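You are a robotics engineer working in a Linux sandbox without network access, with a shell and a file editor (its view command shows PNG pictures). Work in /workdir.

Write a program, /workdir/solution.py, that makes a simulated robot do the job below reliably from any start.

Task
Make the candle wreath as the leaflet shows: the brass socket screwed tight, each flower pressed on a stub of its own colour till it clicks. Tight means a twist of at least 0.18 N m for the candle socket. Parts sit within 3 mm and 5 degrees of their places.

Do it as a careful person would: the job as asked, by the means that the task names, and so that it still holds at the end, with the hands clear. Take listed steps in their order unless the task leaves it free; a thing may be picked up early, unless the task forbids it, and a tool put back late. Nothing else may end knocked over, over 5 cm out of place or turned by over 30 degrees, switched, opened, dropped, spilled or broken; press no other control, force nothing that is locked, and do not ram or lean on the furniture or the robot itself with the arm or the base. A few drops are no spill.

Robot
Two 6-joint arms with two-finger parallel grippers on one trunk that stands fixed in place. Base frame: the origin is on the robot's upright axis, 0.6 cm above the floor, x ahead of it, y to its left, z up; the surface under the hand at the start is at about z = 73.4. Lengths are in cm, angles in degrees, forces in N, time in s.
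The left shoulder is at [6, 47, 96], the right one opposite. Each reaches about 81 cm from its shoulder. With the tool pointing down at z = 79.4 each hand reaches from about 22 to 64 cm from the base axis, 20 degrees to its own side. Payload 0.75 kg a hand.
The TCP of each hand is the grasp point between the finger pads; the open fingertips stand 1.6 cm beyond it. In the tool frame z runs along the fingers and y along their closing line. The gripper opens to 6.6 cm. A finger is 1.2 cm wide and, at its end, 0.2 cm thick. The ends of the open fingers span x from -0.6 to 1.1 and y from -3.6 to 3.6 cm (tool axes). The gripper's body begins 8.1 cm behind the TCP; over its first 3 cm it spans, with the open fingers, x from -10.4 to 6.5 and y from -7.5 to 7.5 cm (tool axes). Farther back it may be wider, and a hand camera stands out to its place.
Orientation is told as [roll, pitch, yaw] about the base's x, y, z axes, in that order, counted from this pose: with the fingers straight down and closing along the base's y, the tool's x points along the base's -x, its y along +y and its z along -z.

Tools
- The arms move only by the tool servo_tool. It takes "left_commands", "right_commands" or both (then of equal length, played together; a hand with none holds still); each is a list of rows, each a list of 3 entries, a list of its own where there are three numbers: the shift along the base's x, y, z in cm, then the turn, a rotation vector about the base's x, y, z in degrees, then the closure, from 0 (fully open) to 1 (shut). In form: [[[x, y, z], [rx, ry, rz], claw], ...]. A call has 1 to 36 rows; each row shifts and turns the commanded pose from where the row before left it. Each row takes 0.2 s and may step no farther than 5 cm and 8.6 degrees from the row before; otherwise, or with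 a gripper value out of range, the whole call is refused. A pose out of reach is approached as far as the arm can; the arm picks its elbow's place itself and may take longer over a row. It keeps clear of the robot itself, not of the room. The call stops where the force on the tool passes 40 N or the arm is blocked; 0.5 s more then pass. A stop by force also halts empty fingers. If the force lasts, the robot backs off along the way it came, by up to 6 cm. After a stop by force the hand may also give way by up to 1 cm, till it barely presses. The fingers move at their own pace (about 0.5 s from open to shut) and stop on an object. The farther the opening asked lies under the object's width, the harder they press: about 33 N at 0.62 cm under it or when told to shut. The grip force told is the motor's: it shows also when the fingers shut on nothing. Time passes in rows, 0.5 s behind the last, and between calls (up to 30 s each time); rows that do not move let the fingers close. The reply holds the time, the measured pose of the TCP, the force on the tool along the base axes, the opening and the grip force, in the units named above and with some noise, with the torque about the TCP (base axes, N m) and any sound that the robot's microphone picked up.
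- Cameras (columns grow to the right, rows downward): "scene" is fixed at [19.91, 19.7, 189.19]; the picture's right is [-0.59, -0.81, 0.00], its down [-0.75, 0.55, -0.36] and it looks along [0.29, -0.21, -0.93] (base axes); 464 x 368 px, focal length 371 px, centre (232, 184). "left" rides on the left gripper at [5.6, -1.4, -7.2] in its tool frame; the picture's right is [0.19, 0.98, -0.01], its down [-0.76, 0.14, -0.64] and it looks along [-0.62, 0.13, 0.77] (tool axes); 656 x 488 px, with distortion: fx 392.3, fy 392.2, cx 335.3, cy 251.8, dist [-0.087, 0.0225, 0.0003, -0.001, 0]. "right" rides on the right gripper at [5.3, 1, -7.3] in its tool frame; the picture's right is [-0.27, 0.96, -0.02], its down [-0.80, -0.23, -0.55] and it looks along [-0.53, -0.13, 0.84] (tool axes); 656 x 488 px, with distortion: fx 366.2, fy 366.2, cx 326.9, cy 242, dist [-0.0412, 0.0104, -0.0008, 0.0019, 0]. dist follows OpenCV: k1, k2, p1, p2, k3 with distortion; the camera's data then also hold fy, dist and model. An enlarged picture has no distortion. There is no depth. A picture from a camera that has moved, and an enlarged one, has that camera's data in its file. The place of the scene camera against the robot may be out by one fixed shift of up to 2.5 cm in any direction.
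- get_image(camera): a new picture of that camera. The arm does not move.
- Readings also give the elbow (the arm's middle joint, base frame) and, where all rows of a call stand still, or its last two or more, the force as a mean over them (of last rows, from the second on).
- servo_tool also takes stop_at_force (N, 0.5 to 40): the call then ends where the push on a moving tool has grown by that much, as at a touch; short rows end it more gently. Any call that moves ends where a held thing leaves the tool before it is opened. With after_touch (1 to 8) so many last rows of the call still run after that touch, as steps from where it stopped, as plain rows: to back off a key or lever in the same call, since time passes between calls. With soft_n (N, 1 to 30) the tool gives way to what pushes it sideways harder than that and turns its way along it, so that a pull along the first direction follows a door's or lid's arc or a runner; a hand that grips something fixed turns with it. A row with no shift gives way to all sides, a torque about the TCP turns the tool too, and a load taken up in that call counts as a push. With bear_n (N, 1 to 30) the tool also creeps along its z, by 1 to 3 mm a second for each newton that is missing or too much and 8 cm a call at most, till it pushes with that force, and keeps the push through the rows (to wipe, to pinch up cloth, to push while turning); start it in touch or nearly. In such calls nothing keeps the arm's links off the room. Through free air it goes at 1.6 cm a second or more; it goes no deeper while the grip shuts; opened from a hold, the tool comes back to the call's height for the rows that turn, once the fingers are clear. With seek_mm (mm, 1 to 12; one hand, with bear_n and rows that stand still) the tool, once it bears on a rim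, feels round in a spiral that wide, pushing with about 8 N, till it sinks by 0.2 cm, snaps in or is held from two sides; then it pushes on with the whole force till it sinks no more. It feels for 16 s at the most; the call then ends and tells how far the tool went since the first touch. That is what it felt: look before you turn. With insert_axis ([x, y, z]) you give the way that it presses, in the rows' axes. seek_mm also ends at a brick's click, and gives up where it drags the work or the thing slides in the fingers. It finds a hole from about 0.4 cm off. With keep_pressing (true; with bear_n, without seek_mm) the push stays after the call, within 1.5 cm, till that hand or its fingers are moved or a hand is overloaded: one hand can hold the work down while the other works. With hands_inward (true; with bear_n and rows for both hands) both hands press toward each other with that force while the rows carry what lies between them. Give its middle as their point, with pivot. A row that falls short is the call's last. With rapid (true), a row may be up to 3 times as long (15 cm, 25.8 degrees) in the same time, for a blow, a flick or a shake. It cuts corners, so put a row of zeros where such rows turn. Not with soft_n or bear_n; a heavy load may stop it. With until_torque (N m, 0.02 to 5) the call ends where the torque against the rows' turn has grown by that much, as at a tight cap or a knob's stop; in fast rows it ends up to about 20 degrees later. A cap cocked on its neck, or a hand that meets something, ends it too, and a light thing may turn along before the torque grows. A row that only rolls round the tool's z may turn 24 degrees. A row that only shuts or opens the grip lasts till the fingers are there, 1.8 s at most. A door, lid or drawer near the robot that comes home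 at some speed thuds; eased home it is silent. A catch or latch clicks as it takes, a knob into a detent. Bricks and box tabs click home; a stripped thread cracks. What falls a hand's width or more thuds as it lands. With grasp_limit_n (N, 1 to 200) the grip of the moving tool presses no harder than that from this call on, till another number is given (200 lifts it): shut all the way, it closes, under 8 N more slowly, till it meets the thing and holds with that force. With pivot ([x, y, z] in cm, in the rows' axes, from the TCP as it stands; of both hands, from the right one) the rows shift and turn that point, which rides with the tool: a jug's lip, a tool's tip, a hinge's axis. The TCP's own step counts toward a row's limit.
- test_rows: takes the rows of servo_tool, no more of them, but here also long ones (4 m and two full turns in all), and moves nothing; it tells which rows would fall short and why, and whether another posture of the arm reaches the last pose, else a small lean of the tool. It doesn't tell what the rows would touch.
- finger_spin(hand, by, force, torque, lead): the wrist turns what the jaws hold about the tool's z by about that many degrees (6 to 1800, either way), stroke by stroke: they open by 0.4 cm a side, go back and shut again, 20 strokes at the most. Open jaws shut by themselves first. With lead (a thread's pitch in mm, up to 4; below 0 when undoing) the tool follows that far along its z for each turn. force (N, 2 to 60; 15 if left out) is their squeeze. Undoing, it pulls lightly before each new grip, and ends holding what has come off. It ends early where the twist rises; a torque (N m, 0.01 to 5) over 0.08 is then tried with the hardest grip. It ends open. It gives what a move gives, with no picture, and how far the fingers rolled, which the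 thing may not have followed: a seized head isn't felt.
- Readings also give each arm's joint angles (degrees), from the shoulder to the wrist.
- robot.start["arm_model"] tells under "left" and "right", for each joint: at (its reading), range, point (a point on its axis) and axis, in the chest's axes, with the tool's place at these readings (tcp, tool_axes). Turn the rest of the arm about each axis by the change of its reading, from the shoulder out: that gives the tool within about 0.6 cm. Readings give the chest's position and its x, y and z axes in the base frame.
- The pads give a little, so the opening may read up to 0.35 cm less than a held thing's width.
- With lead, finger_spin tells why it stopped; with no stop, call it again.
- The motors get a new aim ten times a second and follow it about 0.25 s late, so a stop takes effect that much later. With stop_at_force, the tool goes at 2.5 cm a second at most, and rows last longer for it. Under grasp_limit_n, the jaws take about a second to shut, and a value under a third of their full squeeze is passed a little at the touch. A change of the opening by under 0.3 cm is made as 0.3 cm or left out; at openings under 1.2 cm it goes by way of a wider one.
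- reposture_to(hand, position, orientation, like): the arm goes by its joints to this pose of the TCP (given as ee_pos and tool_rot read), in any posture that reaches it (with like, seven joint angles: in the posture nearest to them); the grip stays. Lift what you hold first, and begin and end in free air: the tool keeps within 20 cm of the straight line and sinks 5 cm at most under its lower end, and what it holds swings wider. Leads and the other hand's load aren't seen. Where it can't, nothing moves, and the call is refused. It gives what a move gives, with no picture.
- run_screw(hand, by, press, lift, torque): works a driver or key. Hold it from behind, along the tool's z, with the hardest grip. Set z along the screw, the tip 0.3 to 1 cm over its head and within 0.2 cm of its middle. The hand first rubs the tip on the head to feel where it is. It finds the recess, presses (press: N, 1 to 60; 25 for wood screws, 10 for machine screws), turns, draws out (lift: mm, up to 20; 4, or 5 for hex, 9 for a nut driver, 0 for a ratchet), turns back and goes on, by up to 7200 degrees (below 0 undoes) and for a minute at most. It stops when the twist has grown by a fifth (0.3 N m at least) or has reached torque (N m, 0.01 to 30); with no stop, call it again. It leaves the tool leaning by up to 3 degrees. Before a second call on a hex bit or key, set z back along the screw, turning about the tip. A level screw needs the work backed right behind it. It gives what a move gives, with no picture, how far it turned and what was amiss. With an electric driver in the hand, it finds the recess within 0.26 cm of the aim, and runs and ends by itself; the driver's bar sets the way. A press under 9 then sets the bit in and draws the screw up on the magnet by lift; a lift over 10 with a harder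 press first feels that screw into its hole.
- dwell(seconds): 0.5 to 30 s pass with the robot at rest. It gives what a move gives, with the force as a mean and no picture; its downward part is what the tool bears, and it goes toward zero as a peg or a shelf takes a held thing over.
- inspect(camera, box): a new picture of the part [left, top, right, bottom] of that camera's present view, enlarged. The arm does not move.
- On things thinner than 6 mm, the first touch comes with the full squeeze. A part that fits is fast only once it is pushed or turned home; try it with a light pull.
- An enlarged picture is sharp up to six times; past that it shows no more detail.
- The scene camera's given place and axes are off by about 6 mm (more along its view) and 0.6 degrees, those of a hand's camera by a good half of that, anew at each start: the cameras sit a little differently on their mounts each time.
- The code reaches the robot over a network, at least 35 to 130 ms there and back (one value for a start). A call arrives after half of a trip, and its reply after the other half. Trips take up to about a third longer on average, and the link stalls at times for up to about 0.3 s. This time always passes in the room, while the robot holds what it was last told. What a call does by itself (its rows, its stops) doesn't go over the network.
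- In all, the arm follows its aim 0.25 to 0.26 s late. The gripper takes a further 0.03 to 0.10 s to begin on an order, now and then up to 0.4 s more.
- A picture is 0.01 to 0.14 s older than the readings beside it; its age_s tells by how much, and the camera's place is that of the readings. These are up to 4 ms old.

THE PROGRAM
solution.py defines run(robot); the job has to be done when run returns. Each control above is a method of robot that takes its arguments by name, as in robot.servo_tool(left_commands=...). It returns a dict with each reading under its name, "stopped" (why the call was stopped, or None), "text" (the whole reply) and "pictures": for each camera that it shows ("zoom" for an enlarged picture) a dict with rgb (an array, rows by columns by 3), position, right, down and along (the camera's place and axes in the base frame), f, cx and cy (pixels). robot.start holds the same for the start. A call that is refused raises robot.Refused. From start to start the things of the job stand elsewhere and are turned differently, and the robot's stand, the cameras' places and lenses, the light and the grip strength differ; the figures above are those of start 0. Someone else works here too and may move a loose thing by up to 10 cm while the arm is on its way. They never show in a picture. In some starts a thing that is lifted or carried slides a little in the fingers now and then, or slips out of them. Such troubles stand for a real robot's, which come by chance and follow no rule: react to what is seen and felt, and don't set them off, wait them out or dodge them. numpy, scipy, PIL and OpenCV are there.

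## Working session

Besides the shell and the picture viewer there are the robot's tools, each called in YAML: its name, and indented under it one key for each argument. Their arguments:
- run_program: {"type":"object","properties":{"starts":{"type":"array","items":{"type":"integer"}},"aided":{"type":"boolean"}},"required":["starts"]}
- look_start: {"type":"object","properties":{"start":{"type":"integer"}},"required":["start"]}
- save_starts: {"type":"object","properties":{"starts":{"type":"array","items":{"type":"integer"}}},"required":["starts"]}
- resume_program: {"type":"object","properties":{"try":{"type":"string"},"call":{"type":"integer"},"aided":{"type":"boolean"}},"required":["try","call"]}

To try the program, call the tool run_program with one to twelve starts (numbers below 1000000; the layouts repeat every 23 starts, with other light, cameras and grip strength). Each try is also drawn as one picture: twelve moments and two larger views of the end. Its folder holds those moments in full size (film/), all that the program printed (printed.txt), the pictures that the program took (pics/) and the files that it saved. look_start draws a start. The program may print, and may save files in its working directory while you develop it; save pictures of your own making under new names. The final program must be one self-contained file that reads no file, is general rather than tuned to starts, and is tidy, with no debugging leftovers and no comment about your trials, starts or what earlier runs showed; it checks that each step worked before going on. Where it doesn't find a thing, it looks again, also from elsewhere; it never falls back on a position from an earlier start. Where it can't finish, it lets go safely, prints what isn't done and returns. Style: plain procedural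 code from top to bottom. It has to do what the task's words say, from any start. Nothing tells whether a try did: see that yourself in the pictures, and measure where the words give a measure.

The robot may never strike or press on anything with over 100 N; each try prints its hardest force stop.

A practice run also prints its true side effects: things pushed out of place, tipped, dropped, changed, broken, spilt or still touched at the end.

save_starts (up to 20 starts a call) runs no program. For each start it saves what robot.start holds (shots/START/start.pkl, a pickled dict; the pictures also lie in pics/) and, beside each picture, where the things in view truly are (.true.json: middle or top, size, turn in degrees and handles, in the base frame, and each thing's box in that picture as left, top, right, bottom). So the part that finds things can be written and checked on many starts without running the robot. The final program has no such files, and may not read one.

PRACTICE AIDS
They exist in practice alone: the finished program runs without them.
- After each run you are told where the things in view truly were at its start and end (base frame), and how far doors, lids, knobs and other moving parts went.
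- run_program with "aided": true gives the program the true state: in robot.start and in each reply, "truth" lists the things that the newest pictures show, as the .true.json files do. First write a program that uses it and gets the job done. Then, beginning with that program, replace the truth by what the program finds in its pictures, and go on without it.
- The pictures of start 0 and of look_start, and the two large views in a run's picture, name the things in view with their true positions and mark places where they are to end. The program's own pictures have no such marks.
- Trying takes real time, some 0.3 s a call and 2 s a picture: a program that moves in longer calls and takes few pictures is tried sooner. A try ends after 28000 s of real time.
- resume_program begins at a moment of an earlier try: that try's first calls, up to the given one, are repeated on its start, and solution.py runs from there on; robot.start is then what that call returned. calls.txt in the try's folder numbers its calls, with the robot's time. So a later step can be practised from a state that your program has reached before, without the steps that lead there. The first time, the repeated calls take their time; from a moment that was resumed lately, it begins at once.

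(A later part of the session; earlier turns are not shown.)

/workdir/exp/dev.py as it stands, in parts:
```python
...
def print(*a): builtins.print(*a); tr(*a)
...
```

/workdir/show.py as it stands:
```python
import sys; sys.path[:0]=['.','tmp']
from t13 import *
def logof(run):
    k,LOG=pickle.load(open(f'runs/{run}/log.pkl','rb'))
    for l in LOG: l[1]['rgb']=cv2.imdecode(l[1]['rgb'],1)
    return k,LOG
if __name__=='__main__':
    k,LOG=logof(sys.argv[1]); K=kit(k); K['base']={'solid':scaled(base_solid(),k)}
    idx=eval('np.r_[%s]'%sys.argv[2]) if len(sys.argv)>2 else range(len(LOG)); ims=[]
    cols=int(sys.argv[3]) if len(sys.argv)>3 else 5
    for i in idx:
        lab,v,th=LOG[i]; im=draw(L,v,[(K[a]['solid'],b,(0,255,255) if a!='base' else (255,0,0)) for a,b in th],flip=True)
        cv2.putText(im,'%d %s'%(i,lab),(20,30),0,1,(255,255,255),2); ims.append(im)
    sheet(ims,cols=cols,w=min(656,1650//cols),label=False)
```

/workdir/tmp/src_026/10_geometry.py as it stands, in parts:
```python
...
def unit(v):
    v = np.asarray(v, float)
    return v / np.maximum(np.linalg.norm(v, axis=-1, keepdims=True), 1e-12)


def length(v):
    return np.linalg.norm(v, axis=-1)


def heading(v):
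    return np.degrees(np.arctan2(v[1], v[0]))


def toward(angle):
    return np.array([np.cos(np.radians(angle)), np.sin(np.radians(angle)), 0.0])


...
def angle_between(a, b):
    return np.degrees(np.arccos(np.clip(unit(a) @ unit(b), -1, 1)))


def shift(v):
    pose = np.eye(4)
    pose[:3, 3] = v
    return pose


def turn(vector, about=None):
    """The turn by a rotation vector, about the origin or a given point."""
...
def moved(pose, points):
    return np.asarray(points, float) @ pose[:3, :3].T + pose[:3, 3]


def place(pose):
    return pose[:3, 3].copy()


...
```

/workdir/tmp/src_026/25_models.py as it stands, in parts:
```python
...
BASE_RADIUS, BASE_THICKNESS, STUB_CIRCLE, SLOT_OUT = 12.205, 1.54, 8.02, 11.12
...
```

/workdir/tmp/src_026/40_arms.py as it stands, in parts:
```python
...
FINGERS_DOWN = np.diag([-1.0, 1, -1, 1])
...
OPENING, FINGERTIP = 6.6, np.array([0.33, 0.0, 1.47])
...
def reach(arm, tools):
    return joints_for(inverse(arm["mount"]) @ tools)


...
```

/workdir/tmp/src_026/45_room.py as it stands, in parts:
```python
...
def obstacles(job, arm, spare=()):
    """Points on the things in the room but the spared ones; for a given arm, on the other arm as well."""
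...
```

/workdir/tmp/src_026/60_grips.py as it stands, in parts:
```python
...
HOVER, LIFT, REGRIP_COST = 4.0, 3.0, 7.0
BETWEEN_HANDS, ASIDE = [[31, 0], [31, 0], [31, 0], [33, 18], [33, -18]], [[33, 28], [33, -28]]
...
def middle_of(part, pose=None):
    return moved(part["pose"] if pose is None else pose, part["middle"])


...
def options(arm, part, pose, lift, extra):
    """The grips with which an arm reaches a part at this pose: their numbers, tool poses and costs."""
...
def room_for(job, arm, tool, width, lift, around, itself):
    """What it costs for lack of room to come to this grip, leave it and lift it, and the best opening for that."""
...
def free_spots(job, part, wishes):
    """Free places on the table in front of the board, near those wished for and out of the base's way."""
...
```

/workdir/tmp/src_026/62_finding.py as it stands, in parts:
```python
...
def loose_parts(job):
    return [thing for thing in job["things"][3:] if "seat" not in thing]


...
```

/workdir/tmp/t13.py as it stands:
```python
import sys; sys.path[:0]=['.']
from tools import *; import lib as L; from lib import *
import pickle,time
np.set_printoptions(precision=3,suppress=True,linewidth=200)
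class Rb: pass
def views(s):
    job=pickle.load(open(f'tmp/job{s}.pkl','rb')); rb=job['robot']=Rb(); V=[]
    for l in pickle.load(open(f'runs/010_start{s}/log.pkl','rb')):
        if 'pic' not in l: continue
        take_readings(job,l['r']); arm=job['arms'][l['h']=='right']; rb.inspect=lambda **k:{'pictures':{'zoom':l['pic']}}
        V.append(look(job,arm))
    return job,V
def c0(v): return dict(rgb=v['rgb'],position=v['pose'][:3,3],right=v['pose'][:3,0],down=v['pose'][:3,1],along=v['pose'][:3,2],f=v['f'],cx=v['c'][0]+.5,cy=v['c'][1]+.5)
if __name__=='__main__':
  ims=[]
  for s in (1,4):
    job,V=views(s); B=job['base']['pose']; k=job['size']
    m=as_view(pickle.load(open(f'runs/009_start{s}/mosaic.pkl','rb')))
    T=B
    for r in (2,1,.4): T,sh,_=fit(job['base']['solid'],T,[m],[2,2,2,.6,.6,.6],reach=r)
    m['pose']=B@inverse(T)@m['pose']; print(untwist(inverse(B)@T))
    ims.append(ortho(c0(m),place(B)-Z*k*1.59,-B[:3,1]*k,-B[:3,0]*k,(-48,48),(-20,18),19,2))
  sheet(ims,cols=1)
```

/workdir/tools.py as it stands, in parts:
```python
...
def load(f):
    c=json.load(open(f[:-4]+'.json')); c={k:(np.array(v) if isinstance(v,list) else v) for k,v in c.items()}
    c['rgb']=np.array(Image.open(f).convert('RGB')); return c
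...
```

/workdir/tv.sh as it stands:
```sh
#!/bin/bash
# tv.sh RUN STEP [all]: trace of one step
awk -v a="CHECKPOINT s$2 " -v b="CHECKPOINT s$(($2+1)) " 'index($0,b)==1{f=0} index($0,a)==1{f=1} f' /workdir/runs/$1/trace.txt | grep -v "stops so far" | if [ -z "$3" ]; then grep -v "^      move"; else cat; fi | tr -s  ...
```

```bash
cd /workdir && cat > tmp/t37.py <<'EOF'
import sys; sys.path[:0]=['.','tmp']
from t13 import *
job,n=pickle.load(open('runs/026_start2/s5.pkl','rb')); job['failed']=[]
part=[p for p in loose_parts(job) if p['kind']=='arc'][0]; arm=job['arms'][0]
print(middle_of(part),angle_between(part['pose'][:3,2],Z),length((middle_of(part)-place(arm['mount']))[:2]))
g,T,c=options(arm,part,part['pose'],LIFT,0)
for i in np.argsort(c)[:8]: print(g[i],c[i].round(1),reach(arm,T[i]).round(0),angle_between(T[i][:3,2],-Z).round(0),part['poor'][g[i]],room_for(job,arm,T[i],part['widths'][g[i]],3,obstacles(job,None,[part]),cKDTree(moved(part['pose'],part['solid']['skin']))))
print(free_spots(job,part,BETWEEN_HANDS))
for a in (-40,-32,-22.5,22.5,32,40):
    p=moved(part['pose'],((toward(a)-X)*STUB_CIRCLE+Z*1.1)*job['size']); w=unit((p-place(arm['mount']))*[1,1,0]); print(a,p,length((p-place(arm['mount']))[:2]),angle_between(part['pose'][:3,:3]@toward(a),w))
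way=unit((middle_of(part)-place(arm['mount']))*[1,1,0])
for far in (60,63,66,69,72,74,76):
    print(far,[(lean,*reach(arm,shift(place(arm['mount'])*[1,1,0]+way*far+Z*77)@turn(Z*heading(way))@turn(-Y*lean)@FINGERS_DOWN@shift(-FINGERTIP-X*.4))[[1,2,4]].round(0).astype(int).tolist()) for lean in range(10,65,8)])
EOF
python3 tmp/t37.py; grep -c draw_nearer runs/02[56]_*/trace.txt
```

```text
[73.263 17.725 76.007] 11.322815915661709 73.50280859410131
[array([29.   , 11.   , 74.368]), array([26.   ,  5.   , 74.368]), array([26.   , -7.   , 74.368]), array([30.   , 19.   , 74.368]), array([ 26.   , -12.   ,  74.368])]
-40 [77.594 20.517 75.427] 76.47044415018038 114.41719448879762
-32 [76.524 20.348 75.617] 75.52822133409522 122.61540342268589
-22.5 [75.296 19.955 75.823] 74.52476389823013 132.42964933195088
22.5 [71.038 15.709 76.341] 72.32561029807263 168.37470126311595
32 [70.628 14.469 76.335] 72.50837853732278 162.52608067524577
40 [70.442 13.385 76.298] 72.83998280010128 155.1561084982347
60 [(10, 57, 51, 62), (18, 50, 65, 47), (26, 46, 76, 32), (34, 43, 85, 18), (42, 42, 92, 4), (50, 42, 97, 10), (58, 44, 101, 23)]
63 [(10, 69, 27, 74), (18, 58, 50, 54), (26, 52, 64, 38), (34, 48, 74, 23), (42, 46, 83, 9), (50, 46, 89, 5), (58, 47, 93, 18)]
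66 [(10, 77, 11, 82), (18, 70, 26, 66), (26, 59, 50, 45), (34, 54, 63, 29), (42, 51, 72, 14), (50, 50, 79, 0), (58, 51, 84, 13)]
69 [(10, 77, 11, 82), (18, 77, 11, 73), (26, 72, 23, 58), (34, 62, 47, 37), (42, 57, 60, 21), (50, 56, 68, 6), (58, 55, 74, 8)]
72 [(10, 77, 11, 82), (18, 77, 11, 73), (26, 78, 11, 64), (34, 79, 11, 55), (42, 65, 43, 29), (50, 62, 55, 13), (58, 61, 62, 1)]
74 [(10, 77, 11, 82), (18, 77, 11, 73), (26, 78, 11, 64), (34, 79, 11, 55), (42, 75, 24, 39), (50, 67, 43, 19), (58, 65, 53, 4)]
76 [(10, 77, 11, 82), (18, 77, 11, 73), (26, 78, 11, 64), (34, 79, 11, 55), (42, 81, 11, 46), (50, 77, 24, 29), (58, 71, 41, 10)]
runs/025_start1/trace.txt:2
runs/025_start10/trace.txt:3
runs/025_start6/trace.txt:1
runs/025_start7/trace.txt:1
runs/026_start0/trace.txt:1
runs/026_start11/trace.txt:3
runs/026_start2/trace.txt:3
runs/026_start24/trace.txt:2
runs/026_start3/trace.txt:1
runs/026_start5/trace.txt:0
runs/026_start8/trace.txt:0
runs/026_start9/trace.txt:0
```

```bash
cd /workdir && for r in 025_start1 025_start10 026_start11 026_start24 025_start6 026_start0; do echo == $r; awk '/draw_nearer/{n=0;on=1} on&&(/arc \[/||/move\*/||/draw_nearer/||/set_aside/){print; if(/arc \[/)n++; if(n==2)on=0}' runs/$r/trace.txt | tr -s ' ' | sed 's/\[ /[/g; s/ \]/]/g; s/\([[ -]\)0\.\([0-9]\)/\1.\2/g; s/ w \[\]//; s/fit\[[0-9]*\] arc \[[^]]*\]//; s/move\* z[0-9.]* \(\[[^]]*\]\) \[[^]]*\]/\1/' | tr '\n' ' ' | sed 's/#/\n#/g'; echo; done
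```

```text
== 025_start1
 
#387 draw_nearer arc   [.88] at [17.14 28.47 -1.46] tilt .1  [.17 .01 .66] [-12.8 .6 6.1]  [.39 -.46 .84] [11.8 -.4 -.3]   [.92] at [12.72 28.01 -1.43] tilt .3  
#445 draw_nearer arc   [.71] at [16.55 -22.82 -1.51] tilt .3  [.2 .05 .71] [-3. -1.8 6.]  [.78 -.54 .94] [10. 4. -1.7]   [.91] at [12.44 -27.5 -1.51] tilt 1.3 
== 025_start10
 
#399 draw_nearer arc   [.8] at [14.86 -22.33 -1.48] tilt .2  [.07 .13 .72] [-8.7 -6.5 5.5]  [.36 .22 .81] [9.9 5.8 -1.]  
#424 draw_nearer arc   [.81] at [11.32 -24.4 -1.51] tilt .3  [.3 .09 .9] [-2.4 -2.4 6.9]  [-.02 .2 .14] [10.4 7.6 -4.3]   [.38] at [5.41 -25.38 -.47] tilt 17.2  
#460 draw_nearer arc   [.35] at [6.11 -25.86 -1.65] tilt 22.7  [.13 -.11 .09] [-5.5 -3. 2.]  [.43 -.04 .29] [8.2 3.9 -3.2]   [.91] at [3.19 -26.33 -1.19] tilt 1.3 
== 026_start11
 
#405 draw_nearer arc   [.86] at [24.41 23.77 -2.43] tilt .1  [.21 -.12 .7] [-10.4 .4 5.6]  [.53 .1 .96] [12.3 .2 -.6]   [.92] at [21.27 25.4 -2.42] tilt 3.8  
#465 draw_nearer arc  
#465 set_aside pink flower  [.06 .06 .05] [-.2 1. 6.1]  [.09 .07 .29] [-4.5 -1.8 17.]   [.77] at [14.94 -24.61 -1.38] tilt .1  [.11 .22 .63] [-7.9 -4.2 5.8]  [.23 .45 .77] [10.2 5.5 -1.1]  
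#512 draw_nearer arc   [.84] at [11.1 -26.31 -1.4] tilt .1  [.07 .28 .74] [-10.2 -4.8 8.8]  [.66 -.2 .77] [10.2 5.2 .2]   [.83] at [9.36 -28.8 -1.32] tilt 1.0 
== 026_start24
 
#431 draw_nearer arc   [.91] at [17.22 27.93 -1.4] tilt .3  [.24 -.19 .62] [-11.1 .4 5.4]  [.35 -.18 .79] [10.7 -.5 -1.2]   [.88] at [12.9 28.08 -1.38] tilt .1  
#493 draw_nearer arc   [.77] at [15.8 -23.29 -1.5] tilt .1  [.12 .05 .7] [-8.7 -3.9 6.9]  [.76 -.53 .94] [7.3 3.1 -.4]   [.92] at [11.75 -27.91 -1.43] tilt .4 
== 025_start6
 
#434 draw_nearer arc   [.83] at [22.23 44.87 -1.4] tilt 16.9  [.37 -.05 .6] [2.3 -.8 6.6]  [.46 -.29 .56] [11.7 -1.1 -1.7]   [.85] at [19.92 45.56 -1.6] tilt 9.4 
== 026_start0
 
#557 draw_nearer arc   [.78] at [21.77 -48.9 -2.44] tilt .1  [.45 -.2 .86] [1.4 .2 6.6]  [.62 -.14 .83] [11.9 .5 -1.]   [.82] at [20.05 -50.67 -2.31] tilt 1.2 
```

```bash
cd /workdir && ./tv.sh 026_start0 14 | grep -v "jaws\|base #" | awk '!/fit\[/{print;p=0;next} {if(p&&/ w \[/){p=0;next}; p=1; print}' | sed 's/fit\[\([0-9]*\)\] bow/\1/' | cut -c1-120 | sed -n '8,200p'; echo; ./tv.sh 026_start24 14 | grep -v "jaws\|base #\|fit\[\|open_hand\|put_down" | tr '\n' ' '
```

```text
 #927 grasp bow left wide 6.6
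 202 [.03 -.04 .08 .07 -.1 .23] [.73] at [-2.88 29.07 -1.4] tilt .1
 203 [-.07 -0. .21 -.22 -.32 -.14] [.74 .69] at [-2.94 29.05 -1.19] tilt .4
 q [-21. 29. 105. 2. 39. -16.] lean 8 w 5.60 True
 204 [-.26 .01 .22 -.14 .32 -.22] [.65] at [-2.34 28.95 1.49] tilt .5 w [5.6]
 #938 bring_over left
 #939 stopped in row 9 (left hand: the held thing left the tool; the commanded pose is now the measured one
Trying again: the bow has slipped out of the fingers
 #939 open_hand left
 #957 survey
 #959 grasp bow left wide 3.2
 205 [-.03 .23 .04 .01 -.04 4.93] [.7] at [-4.53 23.11 -1.44] tilt .0
 q [-25. 23. 95. -8. 54. 76.] lean 11 w 3.19 False
 #961 grasp bow left wide 3.2
 206 [.12 -.01 .02 .02 -.19 -4.27] [.63] at [-4.4 23.09 -1.42] tilt .2
 207 [-0. .02 .05 .07 -.05 .69] [.62 .35] at [-4.4 23.11 -1.37] tilt .3
 q [-25. 33. 97. -9. 46. 68.] lean 7 w 1.14 True
 208 [-.19 -.13 -.04 -3.4 -3.24 2.97] [.17] at [-4.48 22.71 .98] tilt 5.0 w [1.14]
 #971 bring_over left
 q [-50. 63. 28. -4. 94. 32.] lean 7 w 1.12 None
 #972 take_post right bow
 q [85. 34. 83. -50. 74. 32.] lean 47 w 6.59 None
 209 [-.29 .01 -.25 3.07 9.02 1.45] [.22 .25] at [-11.09 1.78 3.59] tilt 40.9 w [1.12]
 #975 enter left bow
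 211 [.02 .13 .02 -2.56 2.08 -5.67] [.56 .64] at [-10.7 -.1 1.58] tilt 3.2 w [1.1]
 213 [.01 -.01 -0. .17 .25 .11] [.56 .64] at [-10.25 .41 2.04] tilt .8 w [1.12]
 215 [-.02 -.02 .01 -.08 -.2 .27] [.56 .63] at [-10.77 -.35 1.62] tilt 1.2 w [1.1]
 217 [.01 .03 -.01 .03 .08 -.22] [.56 .64] at [-10.5 .36 2.29] tilt .7 w [1.12]
 219 [-.01 -.02 -.01 -.18 -.08 .19] [.57 .64] at [-10.76 -.35 1.64] tilt 1.1 w [1.1]
 221 [-.04 -0. .04 .08 3.98 .37] [.6 .65] at [-10.71 .59 1.48] tilt 4.5 w [1.12]
 223 [-0. .01 -.02 .08 -.08 -.32] [.6 .62] at [-10.79 -.1 1.31] tilt .2 w [1.12]
 225 [-.02 -0. .01 .3 .05 .46] [.62 .62] at [-10.95 .06 2.51] tilt .3 w [1.12]
 227 [0. -.02 -.02 -.29 .12 -.13] [.59 .64] at [-10.68 -.11 1.35] tilt .1 w [1.12]
 229 [-0. .02 .02 .19 .01 -.05] [.58 .65] at [-10.65 .1 2.32] tilt .3 w [1.12]
 231 [-0. -.01 -.01 -.06 -.13 0.] [.58 .62] at [-10.69 -.14 1.36] tilt .5 w [1.12]
 233 [-0. -0. .02 .11 .05 .18] [.6 .63] at [-10.59 .26 2.43] tilt .1 w [1.12]
 235 [.02 -0. -.03 -.25 -.06 -.4] [.58 .62] at [-10.58 -.33 1.42] tilt 1.0 w [1.12]
 237 [-0. .01 .01 .24 -.03 .25] [.6 .63] at [-10.6 -.09 2.56] tilt .1 w [1.12]
 239 [-.01 0. 0. -.15 -.06 .27] [.58 .62] at [-10.67 -.15 1.38] tilt 1.0 w [1.12]
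Trying again: the bow does not go in
 #1076 unload left
 #1076 put_down left
 #1076 bring_over left
 q [-46. 64. 50. -42. 106. 133.] lean 57 w 1.12 None
 241 [-.08 .01 .04 .95 .49 .74] [.61] at [-25.64 3.83 .46] tilt .6 w [1.12]
 #1082 open_hand left
 #1100 survey
 #1100 grasp bow left wide 6.6
 242 [.05 -.06 .03 .47 -.01 .86] [.86] at [-25.34 3.54 -2.41] tilt .4
 243 [-.01 .01 .13 -.48 -.23 -.01] [.86 .82] at [-25.33 3.53 -2.28] tilt .4
 q [-65. 44. 77. 3. 65. 18.] lean 8 w 5.60 True
 244 [-.09 .01 .11 .38 .02 -.08] [.67] at [-25.34 3.47 .3] tilt .4 w [5.6]
 #1110 bring_over left
 q [-54. 50. 55. 7. 71. 119.] lean 8 w 5.60 None
 #1111 take_post right bow
 q [23. 70. 33. 68. 99. 39.] lean 71 w 6.59 None
 245 [.04 .02 .09 .02 -.11 .15] [.68 .66] at [-10.69 -.01 3.35] tilt .3 w [5.6]
 #1114 enter left bow
 247 [.03 -.01 .01 .12 -.15 .04] [.65 .64] at [-10.7 -.05 .42] tilt .2 w [5.6]
 #1123 press_home left bow
 push 4 z80.51 [.04 -.04 .01] [-.2 -.2 -.3] [4.4 -6. 11.5] q5 119 tw -.04
 249 [-.01 0. -.03 -.01 -.8 -.08] [.67 .63] at [-10.71 -.05 .27] tilt .7 w [5.6]
 #1127 open_hand left
 #1130 check bow
 251 [.05 -.07 .03 -.8 -.6 -.07] [.82 .62] at [-10.63 -.07 .26] tilt 1.0
RESULT bow [.09 .03 1.]

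CHECKPOINT s14 951 t 1324.3 STEP bow  #951 grasp base left wide 5.1  q [-42. 36. 91. 12. 42. -44.] lean 14 w 3.10 True  #966 grasp base left wide 5.1  q [-44. 45. 74. 20. 45. -54.] lean 22 w 3.10 True  #980 grasp base left wide 5.1  q [-44. 46. 73. 19. 46. -53.] lean 21 w 3.10 True  #994 grasp base left wide 5.1  q [-44. 46. 73. 19. 46. -53.] lean 22 w 3.10 True  #1008 grasp base left wide 5.1  q [-44. 46. 73. 20. 46. -54.] lean 22 w 3.10 True  #1022 grasp base left wide 5.1  q [-44. 46. 74. 20. 45. -54.] lean 22 w 3.10 True  #1036 grasp base left wide 5.1  q [-44. 46. 73. 20. 46. -54.] lean 22 w 3.10 True  #1050 grasp base left wide 5.1  q [-45. 46. 72. 20. 47. -54.] lean 22 w 3.10 True  #1064 grasp bow left wide 6.6  q [4. 49. 69. -1. 63. -5.] lean 1 w 5.74 True  #1074 bring_over left  q [-64. 56. 49. -0. 76. 57.] lean 1 w 5.74 None  #1099 survey bow  #1099 grasp bow left wide 6.6  q [-51. 50. 75. -47. 50. 99.] lean 37 w 5.74 True  #1109 bring_over left  q [-53. 36. 95. 78. 39. 68.] lean 52 w 5.74 None  #1110 take_post right bow  q [25. 68. 34. 66. 82. -31.] lean 65 w 6.58 None  #1113 enter left bow  #1160 press_home left bow  push 4 z81.12 [-.02 -.02 -.02] [.3 -.4 -.3] [-1.2 1.7 6.9] q5 45 tw .01  #1168 check bow RESULT bow [.05 .09 .66] 
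```

```bash
cd /workdir && ./tv.sh 026_start24 14 all | sed -n '8,48p' | grep -v "jaws" | cut -c1-120; echo ....; ./tv.sh 026_start0 14 all | sed -n '/#975 enter/,$p' | grep "move" | head -34 | cut -c1-100; python3 show.py 026_start0 205:211 3
```

```text
 move z79.90 [.06 -.08 .13] [-.3 -.3 .1] [-2.6 2.4 2.7]
 move z79.32 [-.07 .05 -.09] [.1 .1 .2] [-5.4 4.8 1.5]
 q [-42. 36. 91. 12. 42. -44.] lean 14 w 3.10 True
 move z79.11 [.22 .63 .07] [.4 .6 1.6] [-14. 11.8 6.]
 move z79.11 [.4 .42 .04] [-.2 -0. 1.5] [-2.9 4. 9.1]
 #962 open_hand left
 base #966 [.67 .67] [.02 .22 1.07] [[.05 .01 -.1]]
 #966 grasp base left wide 5.1
 fit[198] base [-.04 -.02 .08 -.18 .27 .12] [.92] at [0. 0. -0.] tilt .3
 move z82.98 [-.09 -.18 .12] [0. -.5 -.2] [-.5 .4 2.4]
 fit[199] base [-.05 -.03 .03 .44 .31 -.15] [.92 .75] at [0. 0. 0.] tilt .6
 move z80.70 [-.03 .19 -.05] [-.2 .1 .1] [-5.9 5.9 2.5]
 move z79.86 [.06 -.14 -.04] [.1 .2 .1] [-6.9 6.3 1.4]
 move z79.30 [.05 -0. .2] [-.2 -.2 -.1] [.7 -1. 1.7]
 q [-44. 45. 74. 20. 45. -54.] lean 22 w 3.10 True
 move z79.36 [.33 .39 .12] [-.5 -.1 2.] [6. -5.8 -2.5]
 move z79.36 [.32 .38 .1] [-.5 -.1 1.9] [-.1 .3 4.6]
 #976 open_hand left
 base #980 [.7 .69] [.06 .16 .7] [[.04 0.  -.08]]
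 #980 grasp base left wide 5.1
 fit[200] base [-.04 .02 .06 -.16 .33 .13] [.87] at [-0. -0. 0.] tilt .4
 move z82.96 [-.02 -.08 .03] [-0. -.2 -0.] [-6.6 5.4 1.]
 fit[201] base [-.05 -.04 .04 .3 .41 -.06] [.9 .8] at [-0. 0. 0.] tilt .8
 move z80.70 [-.12 -.06 -.06] [.1 -0. -.1] [-5.8 5. 1.7]
 move z79.86 [-.08 -.01 .05] [.2 -0. -.1] [-6.7 5.6 3.]
 move z79.30 [-.09 -.06 -.03] [.1 .1 -.3] [-5.8 4.5 2.]
 q [-44. 46. 73. 19. 46. -53.] lean 21 w 3.10 True
 move z79.18 [.32 .29 .09] [-.6 .1 2.1] [4.2 -4.6 .3]
 move z79.18 [.33 .3 .1] [-.8 -0. 1.9] [5.6 -4.7 -.4]
 #990 open_hand left
 base #994 [.69 .69] [.09 .19 .87] [[.05 -0.  -.08]]
 #994 grasp base left wide 5.1
 fit[202] base [-.06 -.01 .06 -.16 .3 .09] [.9] at [0. 0. 0.] tilt .3
 move z82.96 [.01 -.02 .14] [.1 -.2 -.6] [-6.3 6.5 .5]
 fit[203] base [-.02 -.03 .07 .11 .5 .02] [.89 .79] at [0. 0. 0.] tilt .8
....
 move z82.51 [.08 .09 .1] [-.2 -.2 .1] [.8 -.5 1.5]
 move z82.01 [-.1 -0. .14] [-.1 .1 0.] [-2. 1.9 3.]
 move z81.71 [-.18 0. -.14] [.2 .2 -.1] [-3.6 3.3 2.6]
 move z81.51 [-.08 -.05 .05] [0. .1 -.1] [-5.2 3.2 3.6]
 move z81.41 [-.08 -.08 .14] [-.1 -.1 -.2] [-6.1 4.2 5.7]
 move z81.36 [-.1 -.15 .2] [-.2 -.2 -.4] [-9.1 6.7 7.5]
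 move z81.36 [-.09 -.2 .21] [-.3 -.1 -.2] [-5. 1.8 8.]
 move* z81.06 [-.06 -.2 .51] [-.6 -.1 -.4] [-7.3 4.9 11.9]
 move* z83.36 [.41 .54 -.54] [.8 .3 .7] [3.6 -2.5 -5.3]
 move z82.51 [.4 .39 -.52] [.6 -0. 1.] [-4. 2.7 3.]
 move z82.02 [.11 .15 -.09] [-.1 .1 0.] [-4.9 3.4 2.1]
 move z81.72 [.06 .18 .04] [0. .1 0.] [-4.1 3.3 3.]
 move z81.52 [-.12 -.07 .03] [0. .1 -.2] [-5.3 4.4 3.6]
 move z81.42 [-.1 -.11 .12] [.1 .1 -.2] [-9.1 6.4 5.9]
 move z81.37 [-.09 -.19 .15] [-.1 -.1 -.3] [-6.9 5.6 7.6]
 move z81.37 [-.08 -.24 .17] [-.4 -.2 -.1] [-2.9 1.5 6.3]
 move* z81.07 [-.08 -.26 .46] [-.5 -.5 -.2] [-2.3 1.9 9.7]
 move* z80.77 [-.04 -.33 .77] [-.7 -.5 -.3] [-10.5 8.3 14.8]
 move* z83.33 [.47 .38 -.33] [.1 -.1 .6] [5.9 -4.4 -5.9]
 move z82.51 [.13 .32 -.28] [.4 .3 .4] [-4.6 4.6 3.]
 move z82.01 [.09 .02 -.18] [.1 -.1 .2] [-5. 4. 2.2]
 move z81.71 [.1 .01 .05] [0. -.1 .4] [-3. 2.4 1.6]
 move z81.51 [-.06 -.03 .04] [-.2 -0. -.1] [-5.1 4. 4.4]
 move z81.41 [-.07 -.07 .13] [-0. .1 -.3] [-7. 5.8 6.2]
 move z81.36 [-.09 -.15 .18] [-.3 -.3 -.4] [-4.1 2.8 7.5]
 move z81.36 [-.09 -.16 .18] [-.3 -.2 -.4] [-4.1 1.6 8.8]
 move* z81.06 [-.02 -.23 .51] [-.6 .1 0.] [-4.3 4.5 12.1]
 move* z80.76 [-.03 -.34 .79] [-.8 -.3 -.1] [-7.9 6.5 15.4]
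 move* z83.34 [.27 .37 -.62] [.3 .2 .6] [5.1 -4.4 -4.7]
 move z82.50 [-.02 .33 -.5] [.5 .5 .6] [-4.2 3.9 2.5]
 move z82.48 [.45 .28 -.08] [.3 -.4 .4] [1.3 -.6 2.]
 move z82.18 [.03 -0. .02] [-.2 .1 .1] [1.1 -.6 1.5]
 move z81.98 [-.02 .01 -.13] [-.1 .2 -.1] [.3 -.3 2.1]
 move* z81.53 [-.1 -.01 .17] [0. .2 -.2] [-2.7 2.8 4.7]
```

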